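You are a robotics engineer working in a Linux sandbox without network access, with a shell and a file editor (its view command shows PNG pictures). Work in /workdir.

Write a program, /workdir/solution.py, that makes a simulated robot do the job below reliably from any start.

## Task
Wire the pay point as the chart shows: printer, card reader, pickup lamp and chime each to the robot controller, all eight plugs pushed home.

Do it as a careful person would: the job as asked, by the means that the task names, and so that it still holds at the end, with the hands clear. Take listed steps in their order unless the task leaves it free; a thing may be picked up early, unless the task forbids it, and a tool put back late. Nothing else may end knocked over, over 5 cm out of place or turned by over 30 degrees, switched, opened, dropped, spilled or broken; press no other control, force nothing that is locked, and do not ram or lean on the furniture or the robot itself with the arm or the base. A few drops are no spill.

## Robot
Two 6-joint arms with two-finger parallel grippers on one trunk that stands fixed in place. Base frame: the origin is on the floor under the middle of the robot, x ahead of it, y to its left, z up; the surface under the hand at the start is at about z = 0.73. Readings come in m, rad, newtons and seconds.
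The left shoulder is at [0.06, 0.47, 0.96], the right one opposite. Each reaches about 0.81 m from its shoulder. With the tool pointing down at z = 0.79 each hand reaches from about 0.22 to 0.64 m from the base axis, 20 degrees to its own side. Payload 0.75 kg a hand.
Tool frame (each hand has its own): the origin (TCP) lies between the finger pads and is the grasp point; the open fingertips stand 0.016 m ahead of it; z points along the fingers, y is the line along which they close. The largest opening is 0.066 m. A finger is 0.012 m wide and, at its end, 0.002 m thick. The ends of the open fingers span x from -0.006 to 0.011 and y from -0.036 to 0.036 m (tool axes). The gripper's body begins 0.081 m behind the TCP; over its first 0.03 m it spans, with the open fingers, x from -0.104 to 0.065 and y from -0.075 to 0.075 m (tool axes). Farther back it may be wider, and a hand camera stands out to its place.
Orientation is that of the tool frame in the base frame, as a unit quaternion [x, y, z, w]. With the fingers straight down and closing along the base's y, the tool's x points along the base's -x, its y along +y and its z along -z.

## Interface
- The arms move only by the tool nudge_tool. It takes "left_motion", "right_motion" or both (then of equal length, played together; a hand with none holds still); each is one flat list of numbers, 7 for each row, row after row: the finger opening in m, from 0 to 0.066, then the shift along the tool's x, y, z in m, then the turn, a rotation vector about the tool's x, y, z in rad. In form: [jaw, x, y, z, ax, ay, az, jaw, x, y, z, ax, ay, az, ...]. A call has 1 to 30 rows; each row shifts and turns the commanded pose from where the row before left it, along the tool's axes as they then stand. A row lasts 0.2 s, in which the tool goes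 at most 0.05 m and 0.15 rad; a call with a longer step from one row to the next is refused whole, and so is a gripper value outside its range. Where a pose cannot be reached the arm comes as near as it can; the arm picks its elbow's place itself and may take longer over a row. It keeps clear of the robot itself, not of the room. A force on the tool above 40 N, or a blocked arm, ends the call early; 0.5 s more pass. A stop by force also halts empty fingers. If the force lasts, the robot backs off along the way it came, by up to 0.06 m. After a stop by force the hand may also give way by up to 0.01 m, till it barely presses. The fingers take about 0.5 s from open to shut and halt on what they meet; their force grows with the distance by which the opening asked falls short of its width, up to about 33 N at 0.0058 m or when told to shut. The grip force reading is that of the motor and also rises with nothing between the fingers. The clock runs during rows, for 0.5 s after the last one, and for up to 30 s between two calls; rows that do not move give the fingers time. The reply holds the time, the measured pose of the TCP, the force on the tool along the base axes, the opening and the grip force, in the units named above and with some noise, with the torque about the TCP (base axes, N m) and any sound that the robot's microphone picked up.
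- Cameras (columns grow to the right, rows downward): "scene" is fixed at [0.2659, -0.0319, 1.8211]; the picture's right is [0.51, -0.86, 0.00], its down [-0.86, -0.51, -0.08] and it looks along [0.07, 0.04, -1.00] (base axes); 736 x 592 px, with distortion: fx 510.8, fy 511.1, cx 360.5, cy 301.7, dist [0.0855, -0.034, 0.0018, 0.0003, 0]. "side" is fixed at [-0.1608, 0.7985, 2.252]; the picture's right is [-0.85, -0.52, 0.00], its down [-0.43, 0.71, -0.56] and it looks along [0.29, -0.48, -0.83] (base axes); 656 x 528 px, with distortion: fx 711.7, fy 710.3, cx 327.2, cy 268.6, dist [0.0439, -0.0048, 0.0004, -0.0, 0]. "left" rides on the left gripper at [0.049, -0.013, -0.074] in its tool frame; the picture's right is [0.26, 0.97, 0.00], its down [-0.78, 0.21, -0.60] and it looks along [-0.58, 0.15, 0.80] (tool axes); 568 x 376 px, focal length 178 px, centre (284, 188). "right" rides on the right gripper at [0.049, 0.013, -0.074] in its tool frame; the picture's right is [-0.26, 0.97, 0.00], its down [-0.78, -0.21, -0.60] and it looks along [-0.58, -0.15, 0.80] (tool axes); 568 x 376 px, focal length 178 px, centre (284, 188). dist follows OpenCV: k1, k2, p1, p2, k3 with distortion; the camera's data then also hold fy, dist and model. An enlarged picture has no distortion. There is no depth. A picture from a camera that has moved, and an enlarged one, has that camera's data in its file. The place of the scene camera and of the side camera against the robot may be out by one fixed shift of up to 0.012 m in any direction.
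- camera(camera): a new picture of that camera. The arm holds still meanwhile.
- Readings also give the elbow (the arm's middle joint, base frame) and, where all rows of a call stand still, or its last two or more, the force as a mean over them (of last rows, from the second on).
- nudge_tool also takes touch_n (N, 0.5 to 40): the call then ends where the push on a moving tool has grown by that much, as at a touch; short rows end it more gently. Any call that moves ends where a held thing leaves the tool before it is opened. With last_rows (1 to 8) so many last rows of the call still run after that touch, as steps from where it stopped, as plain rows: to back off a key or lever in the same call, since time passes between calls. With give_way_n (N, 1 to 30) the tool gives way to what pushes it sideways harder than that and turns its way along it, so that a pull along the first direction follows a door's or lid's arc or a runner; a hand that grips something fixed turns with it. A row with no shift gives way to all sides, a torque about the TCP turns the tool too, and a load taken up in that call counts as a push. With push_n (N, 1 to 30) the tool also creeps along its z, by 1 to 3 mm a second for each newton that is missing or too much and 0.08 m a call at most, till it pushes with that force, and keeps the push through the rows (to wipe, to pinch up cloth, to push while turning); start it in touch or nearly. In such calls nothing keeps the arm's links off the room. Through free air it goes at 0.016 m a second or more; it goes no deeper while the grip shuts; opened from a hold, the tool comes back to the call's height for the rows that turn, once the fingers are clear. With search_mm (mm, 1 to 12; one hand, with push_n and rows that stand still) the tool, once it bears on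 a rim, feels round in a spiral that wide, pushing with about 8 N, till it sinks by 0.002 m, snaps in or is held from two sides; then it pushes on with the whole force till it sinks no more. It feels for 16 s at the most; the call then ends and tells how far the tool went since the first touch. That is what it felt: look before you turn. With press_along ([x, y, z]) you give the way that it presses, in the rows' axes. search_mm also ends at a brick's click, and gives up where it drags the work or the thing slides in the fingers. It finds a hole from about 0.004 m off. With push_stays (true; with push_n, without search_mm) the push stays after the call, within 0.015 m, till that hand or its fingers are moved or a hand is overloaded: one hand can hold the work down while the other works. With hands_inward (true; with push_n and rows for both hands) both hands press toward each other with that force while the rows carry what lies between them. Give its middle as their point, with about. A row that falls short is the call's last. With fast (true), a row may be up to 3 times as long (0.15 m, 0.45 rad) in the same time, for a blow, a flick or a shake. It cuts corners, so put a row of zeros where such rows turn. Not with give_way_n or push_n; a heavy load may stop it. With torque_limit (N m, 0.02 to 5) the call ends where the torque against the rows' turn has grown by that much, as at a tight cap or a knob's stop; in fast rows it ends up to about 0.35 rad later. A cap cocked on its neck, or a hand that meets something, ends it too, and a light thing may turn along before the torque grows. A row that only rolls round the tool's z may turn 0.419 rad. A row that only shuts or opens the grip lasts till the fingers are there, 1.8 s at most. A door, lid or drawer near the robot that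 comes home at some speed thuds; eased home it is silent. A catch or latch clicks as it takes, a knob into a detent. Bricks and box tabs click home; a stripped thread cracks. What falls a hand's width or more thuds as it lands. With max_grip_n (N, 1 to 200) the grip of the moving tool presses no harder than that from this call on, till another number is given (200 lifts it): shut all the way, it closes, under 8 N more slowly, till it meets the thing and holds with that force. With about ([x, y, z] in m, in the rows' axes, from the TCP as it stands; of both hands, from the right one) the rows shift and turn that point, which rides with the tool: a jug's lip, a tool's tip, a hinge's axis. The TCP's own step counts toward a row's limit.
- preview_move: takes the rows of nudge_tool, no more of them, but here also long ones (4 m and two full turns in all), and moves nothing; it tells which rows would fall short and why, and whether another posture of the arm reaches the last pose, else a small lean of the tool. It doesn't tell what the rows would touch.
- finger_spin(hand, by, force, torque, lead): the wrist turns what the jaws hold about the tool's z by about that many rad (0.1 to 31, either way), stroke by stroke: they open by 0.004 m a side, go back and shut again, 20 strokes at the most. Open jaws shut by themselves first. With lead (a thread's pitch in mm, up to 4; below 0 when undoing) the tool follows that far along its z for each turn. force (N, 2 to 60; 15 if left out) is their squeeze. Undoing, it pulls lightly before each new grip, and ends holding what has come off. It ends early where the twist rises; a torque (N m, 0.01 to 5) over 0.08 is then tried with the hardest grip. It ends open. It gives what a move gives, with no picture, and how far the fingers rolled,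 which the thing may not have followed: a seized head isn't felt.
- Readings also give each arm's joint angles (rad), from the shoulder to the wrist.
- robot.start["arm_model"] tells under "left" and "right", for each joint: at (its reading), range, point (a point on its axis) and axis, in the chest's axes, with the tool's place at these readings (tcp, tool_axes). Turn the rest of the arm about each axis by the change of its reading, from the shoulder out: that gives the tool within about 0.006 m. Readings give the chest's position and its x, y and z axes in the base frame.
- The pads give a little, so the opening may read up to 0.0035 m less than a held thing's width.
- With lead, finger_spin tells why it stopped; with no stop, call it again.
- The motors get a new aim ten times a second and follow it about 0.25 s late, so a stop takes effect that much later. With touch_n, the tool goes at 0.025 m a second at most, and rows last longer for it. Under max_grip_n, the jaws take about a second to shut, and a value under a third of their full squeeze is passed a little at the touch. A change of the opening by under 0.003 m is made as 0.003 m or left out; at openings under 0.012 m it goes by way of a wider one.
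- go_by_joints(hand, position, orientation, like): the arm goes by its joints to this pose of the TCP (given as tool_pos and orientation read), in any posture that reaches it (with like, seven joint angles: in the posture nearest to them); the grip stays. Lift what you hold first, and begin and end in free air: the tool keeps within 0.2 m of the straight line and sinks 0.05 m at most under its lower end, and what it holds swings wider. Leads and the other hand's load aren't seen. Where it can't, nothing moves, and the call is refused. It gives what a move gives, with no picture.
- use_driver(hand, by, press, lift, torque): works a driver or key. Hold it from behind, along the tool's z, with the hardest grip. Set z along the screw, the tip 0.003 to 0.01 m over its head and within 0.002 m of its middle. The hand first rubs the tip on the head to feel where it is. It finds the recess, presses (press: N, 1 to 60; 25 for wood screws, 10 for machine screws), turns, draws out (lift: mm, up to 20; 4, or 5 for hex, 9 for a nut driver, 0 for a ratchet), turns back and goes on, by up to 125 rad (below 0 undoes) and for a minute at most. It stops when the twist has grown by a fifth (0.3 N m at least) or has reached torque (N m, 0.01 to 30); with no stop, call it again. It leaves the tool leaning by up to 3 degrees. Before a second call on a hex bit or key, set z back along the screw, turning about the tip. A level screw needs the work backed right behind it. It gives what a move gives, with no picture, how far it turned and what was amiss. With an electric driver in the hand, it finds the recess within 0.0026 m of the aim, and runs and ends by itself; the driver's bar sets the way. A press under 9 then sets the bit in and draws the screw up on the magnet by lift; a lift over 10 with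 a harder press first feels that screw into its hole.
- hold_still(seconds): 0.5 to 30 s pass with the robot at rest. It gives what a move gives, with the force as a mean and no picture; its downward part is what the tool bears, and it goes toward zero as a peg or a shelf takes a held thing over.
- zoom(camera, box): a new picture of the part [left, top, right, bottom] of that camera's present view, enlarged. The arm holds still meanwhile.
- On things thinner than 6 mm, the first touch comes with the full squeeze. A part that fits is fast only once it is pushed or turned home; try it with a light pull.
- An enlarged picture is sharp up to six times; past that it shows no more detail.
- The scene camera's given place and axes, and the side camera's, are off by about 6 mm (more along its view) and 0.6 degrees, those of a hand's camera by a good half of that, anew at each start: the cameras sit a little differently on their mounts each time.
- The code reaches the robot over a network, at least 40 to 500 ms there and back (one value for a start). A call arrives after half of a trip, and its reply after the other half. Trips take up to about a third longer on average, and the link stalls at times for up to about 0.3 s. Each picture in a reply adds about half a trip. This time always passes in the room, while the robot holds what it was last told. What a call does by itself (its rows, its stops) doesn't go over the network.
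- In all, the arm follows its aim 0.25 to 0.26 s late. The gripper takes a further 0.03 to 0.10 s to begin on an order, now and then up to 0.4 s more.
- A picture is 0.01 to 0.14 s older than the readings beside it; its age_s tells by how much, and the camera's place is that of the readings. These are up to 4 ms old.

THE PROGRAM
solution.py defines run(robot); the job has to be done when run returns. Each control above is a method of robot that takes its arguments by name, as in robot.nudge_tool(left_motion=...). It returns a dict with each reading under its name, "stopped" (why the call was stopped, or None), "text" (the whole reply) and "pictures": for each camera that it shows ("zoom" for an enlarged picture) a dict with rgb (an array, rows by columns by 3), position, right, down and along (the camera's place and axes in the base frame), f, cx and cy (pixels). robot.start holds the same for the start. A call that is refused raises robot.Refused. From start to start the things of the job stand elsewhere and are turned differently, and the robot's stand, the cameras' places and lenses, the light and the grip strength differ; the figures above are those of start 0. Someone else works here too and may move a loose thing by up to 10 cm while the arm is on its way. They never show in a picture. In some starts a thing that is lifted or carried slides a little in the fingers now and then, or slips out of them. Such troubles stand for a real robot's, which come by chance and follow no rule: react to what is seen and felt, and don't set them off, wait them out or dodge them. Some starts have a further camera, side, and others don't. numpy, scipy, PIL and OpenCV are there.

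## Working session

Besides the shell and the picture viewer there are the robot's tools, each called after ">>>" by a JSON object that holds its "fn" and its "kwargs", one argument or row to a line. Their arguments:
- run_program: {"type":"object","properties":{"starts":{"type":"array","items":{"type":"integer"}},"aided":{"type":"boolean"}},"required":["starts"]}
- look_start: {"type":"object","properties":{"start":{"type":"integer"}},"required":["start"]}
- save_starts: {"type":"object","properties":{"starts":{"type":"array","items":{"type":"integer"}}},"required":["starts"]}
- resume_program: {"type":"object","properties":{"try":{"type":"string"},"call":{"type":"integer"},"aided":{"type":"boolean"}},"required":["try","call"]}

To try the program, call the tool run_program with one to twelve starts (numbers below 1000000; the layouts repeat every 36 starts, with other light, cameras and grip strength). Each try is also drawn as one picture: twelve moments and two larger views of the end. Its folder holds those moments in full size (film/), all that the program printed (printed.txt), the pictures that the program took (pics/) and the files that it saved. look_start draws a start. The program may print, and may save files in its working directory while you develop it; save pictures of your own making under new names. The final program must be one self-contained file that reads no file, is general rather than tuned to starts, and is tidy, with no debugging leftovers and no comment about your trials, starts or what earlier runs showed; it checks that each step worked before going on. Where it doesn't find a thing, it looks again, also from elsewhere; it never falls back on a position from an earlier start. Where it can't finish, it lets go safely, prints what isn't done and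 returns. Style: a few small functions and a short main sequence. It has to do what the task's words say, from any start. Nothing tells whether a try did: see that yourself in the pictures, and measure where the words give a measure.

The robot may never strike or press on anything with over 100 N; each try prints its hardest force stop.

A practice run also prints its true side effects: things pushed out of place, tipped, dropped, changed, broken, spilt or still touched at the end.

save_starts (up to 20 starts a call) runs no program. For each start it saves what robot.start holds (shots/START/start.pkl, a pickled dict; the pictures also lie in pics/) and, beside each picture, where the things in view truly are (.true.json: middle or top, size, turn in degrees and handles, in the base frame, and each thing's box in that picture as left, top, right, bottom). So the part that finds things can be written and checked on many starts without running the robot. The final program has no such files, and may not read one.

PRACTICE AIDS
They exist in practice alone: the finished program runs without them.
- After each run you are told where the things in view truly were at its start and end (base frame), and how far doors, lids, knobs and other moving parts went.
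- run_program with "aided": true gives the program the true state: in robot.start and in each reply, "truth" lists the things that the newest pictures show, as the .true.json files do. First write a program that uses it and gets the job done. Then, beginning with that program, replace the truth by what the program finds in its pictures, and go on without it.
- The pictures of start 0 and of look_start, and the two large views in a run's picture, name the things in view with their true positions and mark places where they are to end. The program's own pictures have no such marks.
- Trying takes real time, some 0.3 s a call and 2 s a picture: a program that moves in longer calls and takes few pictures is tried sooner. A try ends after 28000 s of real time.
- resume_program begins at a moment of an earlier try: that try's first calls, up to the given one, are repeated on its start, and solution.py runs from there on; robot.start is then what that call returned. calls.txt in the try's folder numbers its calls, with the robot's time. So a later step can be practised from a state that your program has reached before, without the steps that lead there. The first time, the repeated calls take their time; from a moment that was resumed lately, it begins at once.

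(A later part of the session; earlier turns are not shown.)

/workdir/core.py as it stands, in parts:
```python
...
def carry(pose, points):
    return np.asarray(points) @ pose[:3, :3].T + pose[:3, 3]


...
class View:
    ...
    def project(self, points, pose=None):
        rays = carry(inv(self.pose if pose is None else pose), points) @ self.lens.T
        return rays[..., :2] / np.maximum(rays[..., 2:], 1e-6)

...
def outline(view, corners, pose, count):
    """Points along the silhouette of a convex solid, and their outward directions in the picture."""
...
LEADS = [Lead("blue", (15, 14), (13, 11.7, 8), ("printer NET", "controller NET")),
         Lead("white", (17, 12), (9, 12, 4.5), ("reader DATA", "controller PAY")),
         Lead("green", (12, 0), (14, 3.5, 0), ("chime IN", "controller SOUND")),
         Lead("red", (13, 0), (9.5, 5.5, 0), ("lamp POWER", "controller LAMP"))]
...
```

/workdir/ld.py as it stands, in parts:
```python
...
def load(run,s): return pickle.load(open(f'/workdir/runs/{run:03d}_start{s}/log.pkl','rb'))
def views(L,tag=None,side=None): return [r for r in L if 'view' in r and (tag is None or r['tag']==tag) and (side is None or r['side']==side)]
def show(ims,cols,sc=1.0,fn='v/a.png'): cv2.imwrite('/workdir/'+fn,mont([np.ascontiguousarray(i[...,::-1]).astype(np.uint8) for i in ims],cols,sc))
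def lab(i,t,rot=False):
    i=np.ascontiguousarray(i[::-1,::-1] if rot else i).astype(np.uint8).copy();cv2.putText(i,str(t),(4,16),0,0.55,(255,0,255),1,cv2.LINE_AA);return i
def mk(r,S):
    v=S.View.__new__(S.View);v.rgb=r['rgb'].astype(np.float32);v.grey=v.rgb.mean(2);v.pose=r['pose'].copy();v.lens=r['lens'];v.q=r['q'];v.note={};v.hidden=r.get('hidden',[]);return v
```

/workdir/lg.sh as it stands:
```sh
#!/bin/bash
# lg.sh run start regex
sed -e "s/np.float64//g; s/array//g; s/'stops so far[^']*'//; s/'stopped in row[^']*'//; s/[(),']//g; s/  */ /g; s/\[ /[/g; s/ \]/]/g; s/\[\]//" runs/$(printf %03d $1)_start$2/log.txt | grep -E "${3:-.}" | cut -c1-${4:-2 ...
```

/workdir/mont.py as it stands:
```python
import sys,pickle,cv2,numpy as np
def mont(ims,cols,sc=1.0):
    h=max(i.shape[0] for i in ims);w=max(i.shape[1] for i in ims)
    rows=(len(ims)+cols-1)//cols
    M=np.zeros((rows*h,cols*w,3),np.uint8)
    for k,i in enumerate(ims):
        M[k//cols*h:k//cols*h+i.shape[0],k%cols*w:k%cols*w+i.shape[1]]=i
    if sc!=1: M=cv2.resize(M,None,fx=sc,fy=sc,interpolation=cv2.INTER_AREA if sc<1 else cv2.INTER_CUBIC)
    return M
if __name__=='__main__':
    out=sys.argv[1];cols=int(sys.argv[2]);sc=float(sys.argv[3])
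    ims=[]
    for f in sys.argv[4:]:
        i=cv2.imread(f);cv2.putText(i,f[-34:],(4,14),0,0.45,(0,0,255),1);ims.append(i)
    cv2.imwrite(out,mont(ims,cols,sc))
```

```bash
cd /workdir && ./lg.sh 11 0 '=====|took|lined|entered|RESULT|FAILED|STOP|lean' 150 | head -120
```

```text
===== blue printer NET
 took n31 low 0.7 held [-10.46 0. 17.44] w 0.014 grip 33.7
 lined n45 tip [-1.52 0.13 -0.49] rot [3. 0. 2.] F [-2.7 0.6 0.9] w 13.8 
 entered True n46 tip [2. -0.36 -0.36] rot [5. 4. 1.] F [-6.1 1.7 3.7] w 13.8 
 lean 4 n47 tip [3.03 -0.09 -0.32] rot [-1. 3. -1.] F [-4.3 0.5 0.5] w 13.8 
 lean 4 n48 tip [3.1 -0.07 -0.32] rot [-1. 4. -3.] F [-5.8 0.9 2.2] w 13.8 
 lean 7 n49 tip [3.5 0.06 -0.19] rot [-1. 2. -2.] F [-6.5 -0.3 -1.] w 13.8 
 lean 10 n50 tip [5.42 0.01 -0.09] rot [-1. -3. 0.] F [-6.3 -2.5 -5.1] w 13.8 
 lean 10 n51 tip [6.33 -0.03 -0.23] rot [-3. -2. -2.] F [-7.7 0.5 -1.5] w 13.8 
 lean 10 n52 tip [7.05 0.29 -0.11] rot [3. -2. -5.] F [-11.8 -0.3 1.6] w 13.8 
 lean 10 n53 tip [7.4 0.19 -0.26] rot [-2. 5. 7.] F [-11.7 2.1 1.1] w 13.8 
 lean 13 n54 tip [7.9 0.18 -0.18] rot [-0. 3. 3.] F [-14.3 -0.1 0.3] w 13.8 
 lean 16 n55 tip [10.3 0.09 -0.25] rot [1. -7. -4.] F [-10.7 -1.2 -2.9] w 13.8 
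 lean 16 n56 tip [12.45 0.02 -0.2] rot [-2. -6. -4.] F [-14.7 -0.5 -3.3] w 13.8 heard: snap
 lean 0 n57 tip [12.44 -0.09 -0.38] rot [-2. 4. 4.] F [-3.3 1. 4.] w 13.8 
 RESULT True [0.34 0.55 -0.01 41.48 -19.91 10.16] [[0.526 0.272 0.772] -90.0 90]
===== white reader DATA
 took n77 low 3.4 held [-8. 0. 18.38] w 0.0175 grip 33.5
 lined n92 tip [-2.5 0.77 -0.53] rot [4. -1. -4.] F [-2.8 1.9 1.1] w 17.2 
 entered True n95 tip [2.17 -0.4 0.87] rot [20. -273. -2.] F [-11.7 4.3 0.3] w 16.0 the left tool went since the first touch: [-0.0027 0.0001 
 STOP 96 stopped in row 5 left hand: the force on the tool passed its limit at 49 N the readings are from after the stop; the commanded pose is now th
FAILED Troublethe left hand was stopped: stopped in row 5 left hand: the force on the tool passed its limit at 49 N the readings are from after the st
===== white controller PAY
 took n111 low 0.7 held [-13.37 0. 21.18] w 0.016 grip 33.7
FAILED Troublethe left hand cannot reach [-0.03 0.03 0.05]
===== blue controller NET
 took n136 low 0.9 held [-10.86 0. 20.49] w 0.0138 grip 33.1
 lined n151 tip [-2.31 -0.66 0.56] rot [-2. 4. -0.] F [-3. 2.6 1.8] w 13.8 
 entered True n152 tip [1.92 -0.19 -0.49] rot [2. -4. 1.] F [-4.4 4.8 1.5] w 13.8 
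 lean 4 n153 tip [2.87 0.41 -0.31] rot [9. -0. -1.] F [-4. 0.3 2.5] w 13.8 
 lean 4 n154 tip [3.46 0.45 -0.17] rot [3. 2. 3.] F [-4.6 -0.3 -0.8] w 13.8 
 lean 7 n155 tip [4.28 0.45 0.06] rot [4. 1. -2.] F [-7.4 2.5 -0.1] w 13.8 
 lean 7 n156 tip [6.67 0.48 -0.02] rot [-5. -2. -1.] F [-5.6 -3.9 0.3] w 13.8 
 lean 7 n157 tip [6.98 0.31 -0.04] rot [-4. 5. 6.] F [-9.5 5.3 -1.] w 13.8 
 lean 10 n158 tip [7.94 0.57 -0.02] rot [3. 3. 2.] F [-10. 0.2 2.3] w 13.8 
 lean 10 n159 tip [8.12 0.58 -0.03] rot [4. 4. 2.] F [-13.2 2.9 -0.2] w 13.8 
 lean 13 n160 tip [8.99 0.53 -0.16] rot [5. -2. -1.] F [-13.8 -0.9 1.8] w 13.8 
 lean 13 n161 tip [9.11 0.42 -0.2] rot [4. -1. 1.] F [-16. 4. 1.2] w 13.8 
 lean 16 n162 tip [9.28 0.43 -0.16] rot [4. 1. -2.] F [-17.2 2. 2.7] w 13.8 
 lean 19 n163 tip [13.14 0.94 -0.01] rot [-1. -1. -0.] F [-17. -1.6 -5.6] w 13.8 heard: snap
 lean 0 n164 tip [13.19 0.7 -0.19] rot [-5. 3. 7.] F [-3.6 1.7 5.] w 13.8 
 RESULT True [-2. 0.3 1.79 -8.95 39.66 -78.16] [[0.526 0.029 0.773] -94.0 88]
===== green chime IN
 took n184 low 1.6 held [-12.71 0. 20.1] w 0.0107 grip 33.1
 lined n196 tip [-1.75 -0.34 -0.57] rot [2. 4. -4.] F [-2.3 -0.6 0.5] w 10.7 
 STOP 198 stopped in row 3 right hand: it sank and bears again or is held from two sides; the commanded pose is now the measured one
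 entered True n199 tip [7.84 0.2 0.59] rot [-11. 15. -2.] F [-4.1 -0.8 4.5] w 10.6 the right tool went since the first touch: [0.008 0.0002 0
 lean 4 n200 tip [7.94 0.19 0.23] rot [-2. 11. -5.] F [-5.8 -0.6 2.7] w 10.7 
 lean 7 n201 tip [7.85 0.36 -0.21] rot [2. 1. -1.] F [-8.5 0. 1.] w 10.7 
 lean 10 n202 tip [7.88 0.35 -0.1] rot [-0. -1. 3.] F [-8.4 0.9 -2.8] w 10.7 
 lean 13 n203 tip [7.96 0.31 0.] rot [-1. -1. 2.] F [-12.5 -0.8 -3.8] w 10.7 
 lean 16 n204 tip [8.3 0.34 -0.09] rot [6. 1. -2.] F [-15.2 -0.4 -1.9] w 10.7 
 lean 19 n205 tip [11.68 0.36 0.78] rot [-2. -11. 9.] F [-12.2 0.6 -5.1] w 10.7 heard: snap
 lean 0 n206 tip [12.45 0.54 0.71] rot [4. 1. -4.] F [-2.8 -0.3 4.7] w 10.7 
 RESULT True [-0.39 0.01 0.2 -4.86 -15.8 0.49] [[0.526 -0.365 0.772] -90.0 90]
===== red lamp POWER
 took n226 low 1.2 held [-10.68 0. 17.99] w 0.0115 grip 32.6
 lined n239 tip [-1.6 -0.31 -0.2] rot [-3. 0. 0.] F [-2.2 -0.8 1.2] w 11.5 
 STOP 241 stopped in row 3 right hand: it sank and bears again or is held from two sides; the commanded pose is now the measured one
 entered True n242 tip [8. 0.67 0.92] rot [-2. 16. 28.] F [-1.5 -1. 3.4] w 11.6 the right tool went since the first touch: [0.0074 -0.0006 heard: snap
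 lean 0 n243 tip [7.97 0.5 1.13] rot [-2. 2. -2.] F [-0.4 1.6 -3.] w 11.6 
 RESULT True [-0.93 0.21 0.84 1.63 -13.36 0.51] [[0.524 -0.24 0.772] -90.0 90]
===== red controller LAMP
 took n262 low 1.9 held [-8.69 0. 19.98] w 0.0116 grip 32.7
 lined n277 tip [-2.36 0.23 -0.41] rot [1. 1. 3.] F [-2.6 -2.5 0.8] w 11.6 
 STOP 279 stopped in row 3 right hand: it sank and bears again or is held from two sides; the commanded pose is now the measured one
 entered True n280 tip [4.47 0.98 1.26] rot [-14. -22. -3.] F [-0.3 -0.6 3.] w 11.6 the right tool went since the first touch: [0.0038 -0.0001
 lean 4 n281 tip [4.49 0.82 1.] rot [-9. -10. 4.] F [-5.5 -1.7 2.2] w 11.6 
 lean 7 n282 tip [4.53 0.89 0.82] rot [-1. 4. 7.] F [-8.6 0.8 -2.] w 11.6 
 lean 10 n283 tip [4.58 0.88 0.65] rot [0. 4. 7.] F [-10.2 -0.9 1.3] w 11.6 
 lean 13 n284 tip [4.63 0.82 0.65] rot [5. 4. -2.] F [-13.4 -0.7 -1.9] w 11.6 
 lean 16 n285 tip [4.84 0.7 0.57] rot [5. 2. -5.] F [-16.3 -0.1 -1.4] w 11.6 
 lean 19 n286 tip [8.44 0.47 0.86] rot [3. -11. 4.] F [-11.6 1.9 -4.1] w 11.6 heard: snap
 lean 0 n287 tip [8.61 0.59 1.09] rot [3. -4. -1.] F [-5. 1. 5.8] w 11.6 
 RESULT True [-1.62 -0.04 1.02 2.7 22.28 74.29] [[0.524 -0.24 0.772] -90.0 90 [0.524 -0.077 0.772] -86.0 89]
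===== green controller SOUND
 took n307 low 1.5 held [-7.81 0. 20.86] w 0.0104 grip 33.5
 lined n322 tip [-1.68 -0.97 0.06] rot [4. 6. -1.] F [-2.9 -1.8 1.4] w 10.4 
 entered True n323 tip [1.99 0.74 0.68] rot [2. 3. 2.] F [-4.3 -2.2 1.7] w 10.4 
 lean 4 n324 tip [3.39 0.76 0.49] rot [-7. 1. 0.] F [-7. -2.3 2.3] w 10.4 
 lean 4 n325 tip [4.25 0.87 0.83] rot [-1. -1. -3.] F [-2.1 -0.4 2.2] w 10.4 
 lean 4 n326 tip [6.04 0.6 0.72] rot [2. -2. 2.] F [-5.5 1.4 -1.2] w 10.4 
 lean 4 n327 tip [6.11 0.69 0.72] rot [1. -2. 5.] F [-5. -0.9 2.2] w 10.4 
 lean 7 n328 tip [7.01 0.74 0.52] rot [0. 4. -2.] F [-8.2 -0.9 -0.5] w 10.4 
 lean 7 n329 tip [7.59 0.41 0.5] rot [-3. -1. -1.] F [-8.1 0. 1.1] w 10.4 
 lean 10 n330 tip [7.73 0.46 0.42] rot [-6. -2. 5.] F [-10.5 -2.6 2.] w 10.4 
 lean 13 n331 tip [8.73 0.61 0.3] rot [-0. -2. 4.] F [-11.3 0.1 -0.5] w 10.4 
 lean 13 n332 tip [9.08 0.61 0.18] rot [2. -2. 5.] F [-14.5 0. 0.2] w 10.4 
 lean 16 n333 tip [9.21 0.46 0.26] rot [-1. 3. 2.] F [-16.5 0.5 -0.9] w 10.4 
 lean 19 n334 tip [12.81 0.35 0.45] rot [-0. -4. 8.] F [-10.8 2.1 -5.3] w 10.4 heard: snap
 lean 0 n335 tip [13.35 0.51 0.6] rot [6. -2. -4.] F [-3.2 0.3 5.5] w 10.4 
 RESULT True [-1.39 0.13 1.36 -2.24 7.78 22.76] [[0.527 -0.128 0.772] -89.0 90 [0.526 -0.365 0.772] -90.0 90]
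```

```bash
cd /workdir && cat ld.py t6.py t7.py; ls runs/011_start0 runs/011_start0/film
```

```text
import pickle,glob,numpy as np,cv2
from mont import mont
np.set_printoptions(precision=2,suppress=True,linewidth=200)
def load(run,s): return pickle.load(open(f'/workdir/runs/{run:03d}_start{s}/log.pkl','rb'))
def views(L,tag=None,side=None): return [r for r in L if 'view' in r and (tag is None or r['tag']==tag) and (side is None or r['side']==side)]
def show(ims,cols,sc=1.0,fn='v/a.png'): cv2.imwrite('/workdir/'+fn,mont([np.ascontiguousarray(i[...,::-1]).astype(np.uint8) for i in ims],cols,sc))
def lab(i,t,rot=False):
    i=np.ascontiguousarray(i[::-1,::-1] if rot else i).astype(np.uint8).copy();cv2.putText(i,str(t),(4,16),0,0.55,(255,0,255),1,cv2.LINE_AA);return i
def mk(r,S):
    v=S.View.__new__(S.View);v.rgb=r['rgb'].astype(np.float32);v.grey=v.rgb.mean(2);v.pose=r['pose'].copy();v.lens=r['lens'];v.q=r['q'];v.note={};v.hidden=r.get('hidden',[]);return v
from ld import *
import core as S,sys
from core import *
run,s=int(sys.argv[1]),int(sys.argv[2]);tags=sys.argv[3].split(',');cols=sys.argv[4].split(',')
L=load(run,s);ims=[]
for r in views(L):
    t=r['tag'].split()
    if len(t)==2 and t[0] in tags and t[1] in cols and 'plug' in r:
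        lead=[l for l in LEADS if l.colour==t[1]][0];v=mk(r,S);P=r['plug'];c=v.project(carry(P,[-0.004,0,0.002]))
        k=2;i=cv2.resize(cv2.getRectSubPix(r['rgb'],(200,230),tuple(map(float,c))),None,fx=k,fy=k,interpolation=cv2.INTER_CUBIC)
        f=lambda X:((v.project(X)-c+[99.5,114.5])*k+(k-1)/2)
        for part in(lead.body,lead.tip):
            for u in f(carry(P,outline(v,part,P,50)[0])): cv2.circle(i,tuple((u*16).round().astype(int).tolist()),12,(255,0,255),-1,cv2.LINE_AA,4)
        for y,w,h,_,_ in SOCKETS.values():
            an=np.arange(12)*np.pi/6
            pts=np.c_[0*an,y+w/2*np.cos(an),42+w/2*np.sin(an)] if not h else np.array([[0,y+a*w/2,42+b*h/2] for a in(-1,1) for b in(-1,1)])
            for u in f(pts*MM):
                if abs(u).max()<2000: cv2.circle(i,tuple((u*16).round().astype(int).tolist()),14,(0,255,255),-1,cv2.LINE_AA,4)
        ims.append(lab(i,(r['view'],r['tag']),1))
show(ims[:12],4)
from ld import *
import core as S,sys,time
from core import *
ims=[]
cols=sys.argv[1].split(',')
for run,s in ((9,0),(9,5)):
  L=load(run,s);tables={h:np.median(views(L,'',h)[0]['rgb'][:120].reshape(-1,3),0) for h in('left','right')}
  for r in views(L):
    t=r['tag'].split()
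    if len(t)<2 or 'plug' not in r or t[1] not in cols: continue
    lead=[l for l in LEADS if l.colour==t[1]][0];v=mk(r,S);tool=r['tool']
    if t[0]=='lying': P=r['plug'];sp=LYING
    else: P=r['plug'] if t[0]=='lifted' else tool@last;sp=HELD
    t0=time.time();P2,q=fit_plug(v,lead,tables[r['side']],P,sp);last=inv(tool)@P2
    print(s,r['view'],r['tag'],'%.2f'%q,step(P,P2)*1000,'%.1f'%(time.time()-t0))
    i=r['rgb'].copy()
    for part in(lead.body,lead.tip): cv2.polylines(i,[cv2.convexHull((v.project(carry(P2,part))*16).round().astype(np.int32))],True,(255,0,255),1,cv2.LINE_AA,4)
    ims.append(lab(cv2.getRectSubPix(i,(300,300),tuple(map(float,v.project(carry(P2,[-.012,0,0]))))),(s,r['view'],t[0]),1))
show(ims[:24],6)
runs/011_start0:
calls.txt
film
film.png
log.pkl
log.txt
pics
printed.txt
solution.py

runs/011_start0/film:
00_0s.png
01_35s.png
02_59s.png
03_94s.png
04_133s.png
05_168s.png
06_255s.png
07_319s.png
08_423s.png
09_560s.png
10_609s.png
11_666s.png
```

View /workdir/runs/011_start0/film.png

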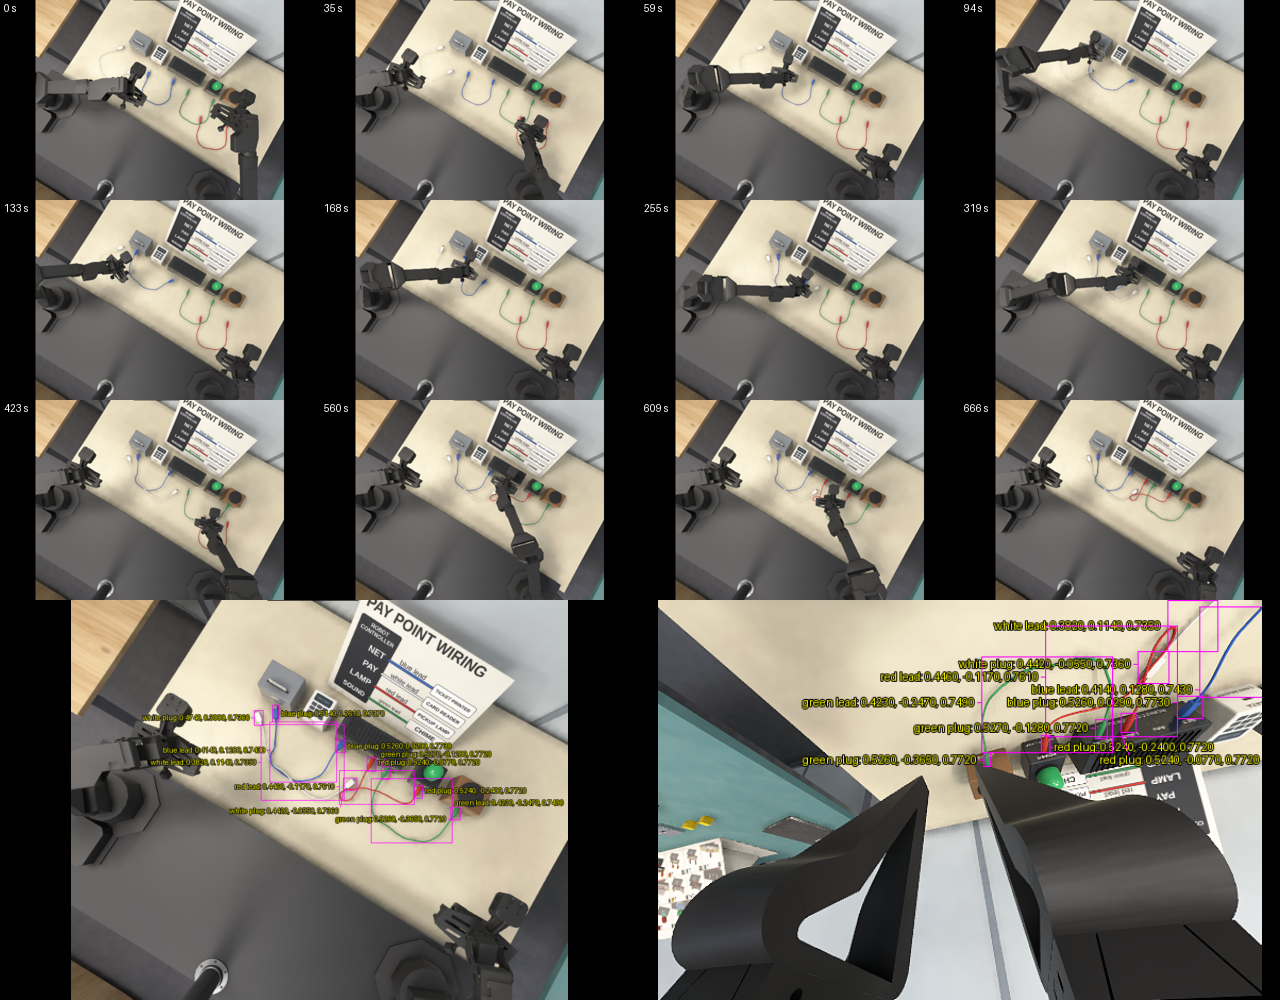

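```bash
cd /workdir && ./lg.sh 11 0 '.' 170 | sed -n '/white reader/,/blue controller/p'; cat runs/011_start0/printed.txt | tail -20
```

```text
===== white reader DATA
 locate left 68 11 0.1 [-0.45 -0.07 0.13] [-0.01 -0.07 0.03] 0.1s
 fit 69 white 0.91 [-1.3 -3.9 1.4 -5.6 -0.4 -205.9]
 locate left 71 16 0.16 [-0.06 -0.2 0.3] [0.06 -0.02 0.04] 0.1s
 fit 72 white 0.77 [-0.4 -0. 0.5 1. -0.5 1.2]
 took n77 low 3.4 held [-8. 0. 18.38] w 0.0175 grip 33.5
 look n81 tip [-148.29 103.43 47.7] rot [5. -26. -636.] F [1.5 -0.1 -1.9] w 17.1 
 fit 82 white 0.62 [-0.9 -1.1 2.2 0.2 -90.9 -18.1]
 fit 82 white 0.74 [-0.3 -0.3 -0.7 -4. 8.3 6.1]
 locate left 82 7 0.17 [0.19 -0.14 0.08] [-0.02 0.01 0.04] 0.1s
 locate left 85 19 0.11 [0.46 0.53 0.09] [-0.08 -0.03 -0.11] 0.1s
 look n85 tip [-56.31 3.11 44.1] rot [3. -2. -6.] F [-2.5 2.8 -0.1] w 17.2 
 fit 86 white 0.59 [1.3 0.3 -0.6 6.2 -65.6 -6.3]
 fit 86 white 0.54 [2. 1. -1. 14.5 -97.4 17.]
 locate left 86 5 0.2 [0.06 -0. 0.03] [-0.01 -0.02 0.] 0.1s
 look n89 tip [-15.51 -3.1 2.17] rot [4. -6. -6.] F [-1.6 1.4 0.4] w 17.1 
 fit 90 white 0.72 [-1.5 -0.3 1. -0.3 46.8 7.1]
 fit 90 white 0.73 [-1.4 -0.3 1. 0. 45.3 8.6]
 locate left 90 4 0.22 [-0.11 0.38 0.01] [0.04 0.01 -0.] 0.1s
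 lined n92 tip [-2.5 0.77 -0.53] rot [4. -1. -4.] F [-2.8 1.9 1.1] w 17.2 
 look n94 tip [-3.99 -0.48 -5.71] rot [26. 35. -1.] F [-11.7 4.3 0.3] w 16.0 the left tool went since the first touch: [-0.0027 0.0001 
 fit 95 white 0.82 [6.4 0.4 4.2 -5.6 -308.7 2.7]
 fit 95 white 0.84 [6.6 0.4 4.2 -20.8 -327.6 -4.3]
 locate left 95 1 0.06 [-0.15 0.14 -0.13] [0.01 0.01 0.] 0.1s
 entered True n95 tip [2.17 -0.4 0.87] rot [20. -273. -2.] F [-11.7 4.3 0.3] w 16.0 the left tool went since the first touch: [-0.0027 0.0001 
 STOP 96 stopped in row 5 left hand: the force on the tool passed its limit at 49 N the readings are from after the stop; the commanded pose is now the measured one
FAILED Troublethe left hand was stopped: stopped in row 5 left hand: the force on the tool passed its limit at 49 N the readings are from after the stop; the commanded po
===== white controller PAY
 locate left 104 14 0.14 [0.33 -0.64 -0.45] [0.03 0.02 0.03] 0.2s
 fit 105 white 1.00 [-1.7 -0.7 0.9 -25.5 8.2 -31.3]
 locate left 107 6 0.25 [-0.06 -0.2 -0.12] [-0.03 -0. -0.01] 0.1s
 fit 108 white 1.00 [-0.3 -0.1 0.1 -3.8 -1.9 -0.7]
 took n111 low 0.7 held [-13.37 0. 21.18] w 0.016 grip 33.7
 look n114 tip [-50.55 135.68 40.83] rot [3. 6. -294.] F [2.5 -2. -1.2] w 15.9 
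 fit 115 white 0.80 [0.1 0.3 -0.1 -1.2 -10. 10.2]
 fit 115 white 0.43 [9.3 -1. 7.4 -96.9 334.3 -19.3]
 locate left 115 7 0.16 [-0.1 0.22 0.31] [-0.01 0. 0.03] 0.1s
 locate left 118 19 0.11 [0.27 1.06 0.47] [-0. -0. -0.06] 0.1s
 look n118 tip [-55.71 -2.04 40.67] rot [1. 1. -1.] F [-2.3 4.3 0.1] w 15.9 
 fit 119 white 0.95 [0.1 -0. 0.5 -9.1 -33.9 -4.5]
 fit 119 white 0.93 [0.3 0. 0.3 -19.2 -35.6 -5.6]
 locate left 119 6 0.13 [-0.01 0.11 -0.03] [0.02 -0.01 0.] 0.1s
FAILED Troublethe left hand cannot reach [-0.03 0.03 0.05]
===== blue controller NET
```

```bash
cd /workdir && cat > t8.py <<'EOF'
# t8.py run start first last [cols] : hand pictures with the fitted plugs
from ld import *
import core as S,sys
from core import *
run,s,a,b=map(int,sys.argv[1:5]);cols=int(sys.argv[5]) if len(sys.argv)>5 else 3
only=len(sys.argv)>6
L=load(run,s);ims=[]
for r in views(L):
    if not a<=r['view']<=b or (only and 'fits' not in r): continue
    v=mk(r,S);i=r['rgb'].copy()
    for c,p0,sp,P,q in r.get('fits',[]):
        lead=[l for l in LEADS if l.colour==c][0]
        for part in(lead.body,lead.tip):
            for u in v.project(carry(P,outline(v,part,P,40)[0])):
                if abs(u).max()<2000: cv2.circle(i,tuple((u*16).round().astype(int).tolist()),12,(255,0,255),-1,cv2.LINE_AA,4)
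    ims.append(lab(i,(r['view'],r['side'],r['tag'],[round(f[4],2) for f in r.get('fits',[])][:4]),1))
show(ims[:cols*4],cols,min(1,1500/568/cols))
EOF
python t8.py 11 0 66 108 3
```

```text
(no output)
```

View /workdir/v/a.png

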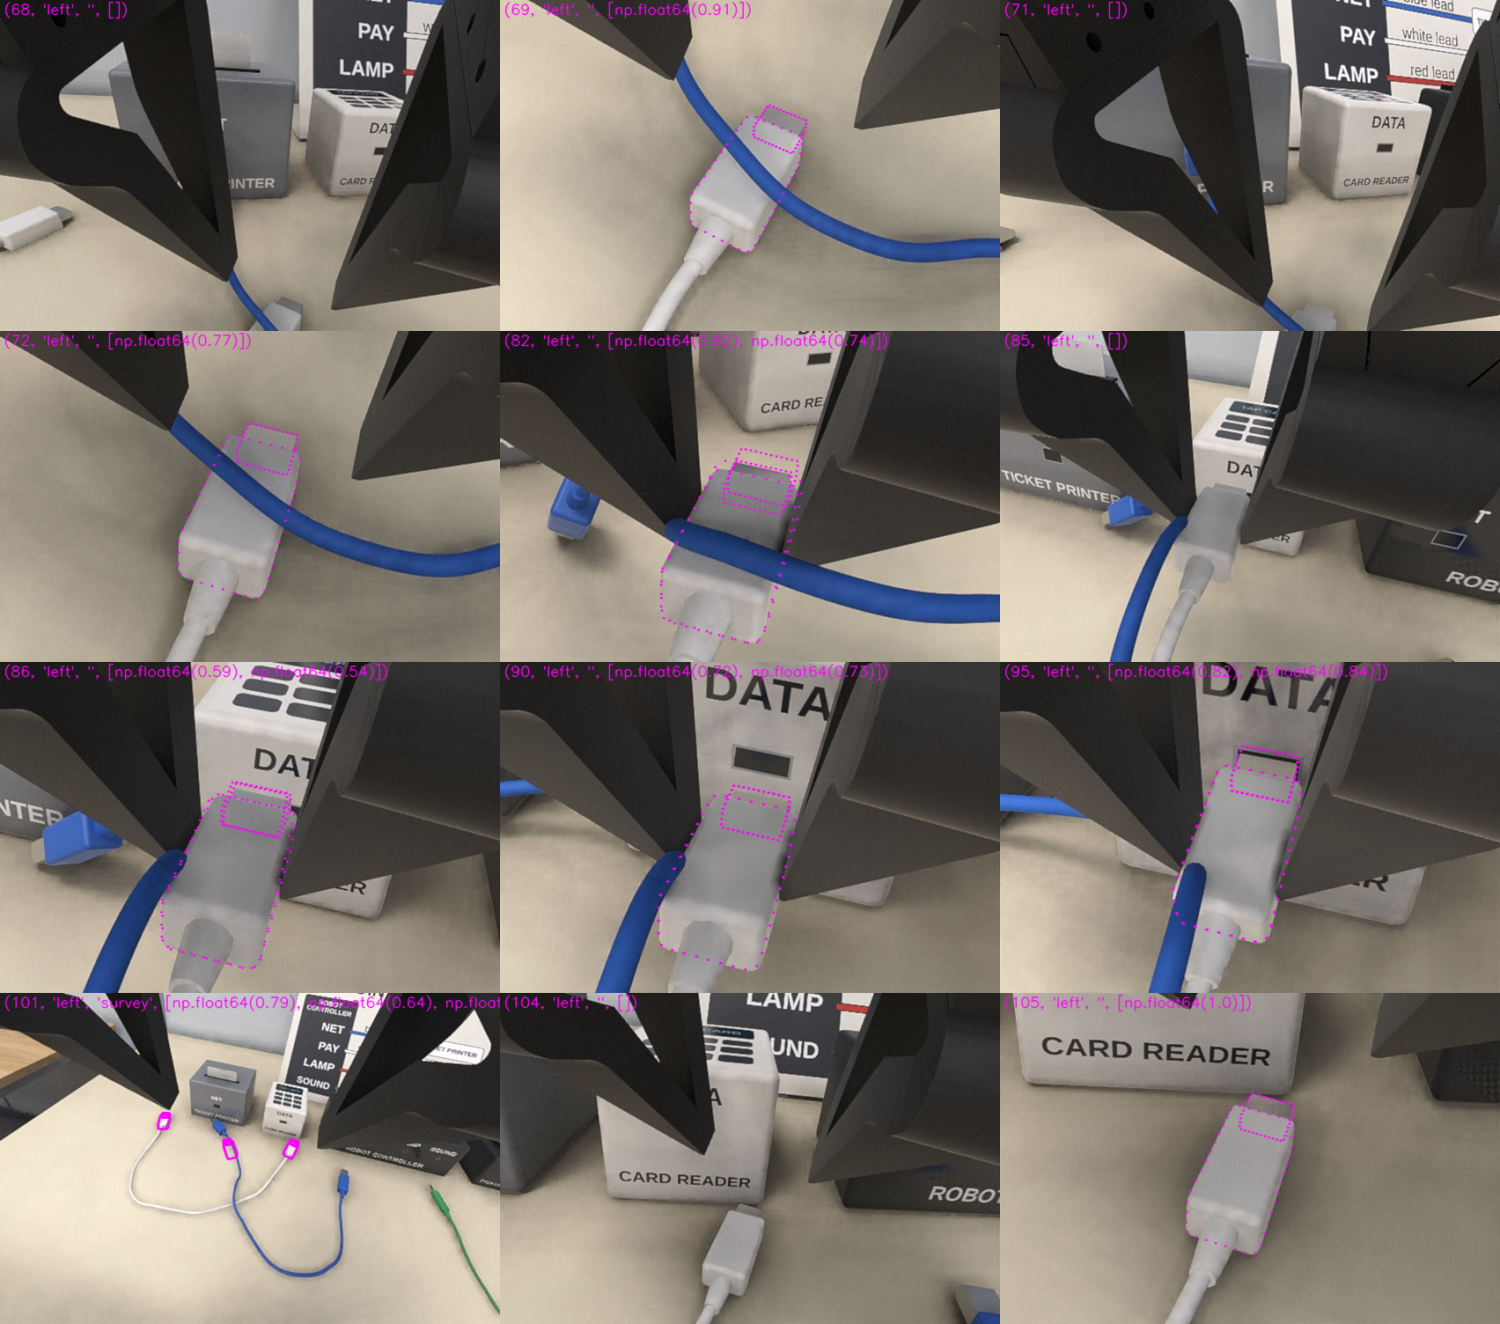

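```bash
cd /workdir && for s in 5 1; do echo "#### $s"; ./lg.sh 11 $s '.' 150 | sed -n '/white reader/,/blue controller/p' | grep -v locate; done
```

```text
#### 5
===== white reader DATA
 fit 70 white 1.00 [-0.4 0.2 0.8 8.7 2.2 -2.8]
 fit 73 white 1.00 [-0.6 -0.1 0.4 13.3 10.7 2.5]
 took n76 low 1.6 held [-10.76 0. 18.14] w 0.0159 grip 30.1
 look n79 tip [-173.15 -64.56 45.1] rot [-5. -3. -253.] F [2.5 -3. -0.9] w 15.9 
 fit 80 white 0.99 [1.2 -0. 0.6 1.4 17.8 -6.4]
 fit 80 white 0.97 [1.3 -0. 0.5 -4.2 14.7 -7.7]
 look n83 tip [-55.72 -1.91 39.72] rot [0. 0. -8.] F [-2.2 2.8 0.1] w 15.9 
 fit 84 white 0.93 [0.4 0.1 -0.1 -6. -15.9 -5.]
 fit 84 white 0.93 [0.5 0.1 -0.1 -11. -18.2 -6.6]
 look n87 tip [-15.03 -2.39 3.53] rot [-2. -7. -7.] F [-2.6 2.1 0.] w 15.9 
 fit 88 white 0.70 [-0.7 -0.6 3.3 6.4 -115.2 -11.6]
 fit 88 white 0.73 [-0.8 -1.1 3.3 8.4 -109.1 -33.3]
 lined n90 tip [-2.38 0.97 -0.13] rot [1. 1. 4.] F [-3.7 2.7 0.3] w 15.9 
 STOP 92 stopped in row 3 left hand: it sank and bears again or is held from two sides; the commanded pose is now the measured one
 look n92 tip [10.35 0.2 11.] rot [7. 87. -28.] F [0.3 -0.7 1.] w 15.9 the left tool went since the first touch: [0.0118 0.0025 0
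 fit 93 white 0.38 [1.9 1.2 -5.3 13.5 290.7 2.8]
 fit 93 white 0.61 [-18.6 1.2 1.1 49.4 145.2 78.3]
 entered False n93 tip [-8.1 2.8 13.14] rot [62. 231. 49.] F [0.3 -0.7 1.] w 15.9 the left tool went since the first touch: [0.0118 0.0025 0
 lean 0 n95 tip [-12.23 -4.82 -7.92] rot [11. 15. -6.] F [-0.5 -2.2 -1.4] w 15.9 
 look n98 tip [-54.6 -0.44 43.44] rot [-6. -9. 4.] F [0.5 -0.8 -0.6] w 15.9 
 fit 99 white 0.53 [-1. 0.1 0.5 13.5 35.1 23.1]
 fit 99 white 0.50 [15. -1.9 10.5 31.2 -237.8 -19.2]
FAILED Troublethe white plug does not show well in the fingers
===== white controller PAY
 fit 107 white 0.94 [-1.2 3.2 1.4 30.3 -2.5 135.9]
 fit 110 white 0.96 [-0.1 -0.1 -0. -10.7 -6.1 -4.2]
 took n113 low 1.0 held [-9.78 0. 19.36] w 0.0159 grip 30.0
 look n116 tip [-100.96 174.91 46.96] rot [-10. -5. 461.] F [1.7 -2.1 -1.5] w 15.9 
 fit 117 white 0.88 [1.2 0.2 -0.1 -4.8 0.7 -6.5]
 fit 117 white 0.83 [1.7 0.4 -0.3 -11.4 -8.6 -1.1]
 look n120 tip [-54.47 -1.29 40.64] rot [0. -2. 1.] F [-2.8 4.6 0.5] w 15.9 
 fit 121 white 0.82 [-1.3 -0.3 0.5 1.4 4.5 -0.9]
 fit 121 white 0.82 [-1.3 -0.4 0.6 0.8 4.5 -1.6]
FAILED Troublethe left hand cannot reach [-0.03 0.03 0.05]
===== blue controller NET
#### 1
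===== white reader DATA
 fit 69 white 0.81 [-2.6 -3.8 1.3 -6. 3.4 -232.3]
 fit 72 white 0.79 [-0.5 -0. 0.4 4. -3. 3.1]
 took n75 low 2.6 held [-10.71 0. 18.48] w 0.016 grip 29.6
 look n77 tip [-162.84 82.6 38.02] rot [3. 8. -633.] F [1.2 -0.5 -1.5] w 16.0 
 fit 78 white 0.73 [6.6 -0.6 1.6 -14.8 -55.2 -21.]
 fit 78 white 0.74 [6.8 -0.7 1.5 -38.4 -64.6 -30.5]
 look n81 tip [-56.4 2.76 44.4] rot [3. 1. 1.] F [-1.6 2. -0.3] w 16.0 
 fit 82 white 0.89 [0.3 0.4 -1.4 -9. 36.7 8.1]
 fit 82 white 0.88 [0.3 0.3 -1.4 -14.7 34.1 6.6]
 look n85 tip [-15.71 -1.85 2.29] rot [-5. -3. -9.] F [-2.9 2.1 -0.3] w 16.0 
 fit 86 white 0.87 [-0.6 -0.1 0.3 1.2 13.6 1.8]
 fit 86 white 0.87 [-0.6 -0.1 0.3 2.8 14.1 2.5]
 lined n88 tip [-0.84 -0.34 0.74] rot [-1. -7. -2.] F [-0.8 0.8 0.1] w 16.0 
 look n90 tip [5.54 -1.06 -1.25] rot [16. 65. -8.] F [-13.6 5.9 4.9] w 16.0 the left tool went since the first touch: [0.0061 0.0002 0
 fit 91 white 0.98 [-1.5 0.4 0.8 1.2 -39.2 19.6]
 fit 91 white 0.98 [-1.6 0.4 0.8 6.1 -36.3 22.7]
 entered True n91 tip [4.35 -0.5 0.48] rot [18. 26. 11.] F [-13.6 5.9 4.9] w 16.0 the left tool went since the first touch: [0.0061 0.0002 0
 lean 4 n92 tip [4.33 -0.44 0.71] rot [15. 3. 2.] F [-6.4 -0.2 2.2] w 16.0 
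 lean 7 n93 tip [4.41 -0.59 0.66] rot [2. 5. 5.] F [-8.4 1.4 0.7] w 16.0 
 lean 10 n94 tip [4.42 -0.65 0.71] rot [-1. -0. -4.] F [-9.7 0.2 -1.] w 16.0 
 lean 13 n95 tip [4.68 -0.65 0.7] rot [-4. -3. -2.] F [-14.2 -0.8 -0.1] w 16.0 
 lean 16 n96 tip [4.66 -0.66 0.77] rot [-5. -1. 1.] F [-17.2 3.5 -3.9] w 16.0 
 lean 19 n97 tip [8.24 0.06 0.67] rot [-3. -5. -5.] F [-12. -2.4 -4.3] w 16.0 heard: snap
 lean 0 n98 tip [8.64 0.32 0.69] rot [-5. 4. 10.] F [-4.4 0.2 4.5] w 16.0 
 fit 102 white 0.97 [-0. 0.5 1.2 -22.5 33.2 -101.3]
 RESULT True [-2.04 0.48 1.21 -22.5 33.24 -101.25] [[0.524 0.142 0.772] -96.0 89]
===== white controller PAY
 fit 109 white 0.98 [0.6 -1.2 1.3 -20.2 -15.5 -192.2]
 fit 112 white 0.93 [-0.1 0. -0.2 -4.2 1.5 0.7]
 took n115 low 1.2 held [-10.65 0. 20.38] w 0.016 grip 29.5
 look n118 tip [-65.46 389.64 46.64] rot [1. -9. 219.] F [1.6 -1.2 -2.3] w 16.0 
 fit 119 white 0.98 [0. 0.1 0.5 0.7 6.4 5.7]
 fit 119 white 0.98 [0.1 0.1 0.5 -0.9 6.2 5.6]
 look n122 tip [-57.97 3.54 40.75] rot [15. -2. 0.] F [-3.4 5.1 0.6] w 16.0 
 fit 123 white 0.87 [-0.6 -0.1 0.4 -0.9 -2.3 0.9]
 fit 123 white 0.86 [-0.6 -0.1 0.4 -3.8 -3.2 -0.5]
FAILED Troublethe left hand cannot reach [-0.03 0.03 0.05]
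===== blue controller NET
```

```bash
cd /workdir && python t8.py 11 5 78 122 3 only
```

```text
(no output)
```

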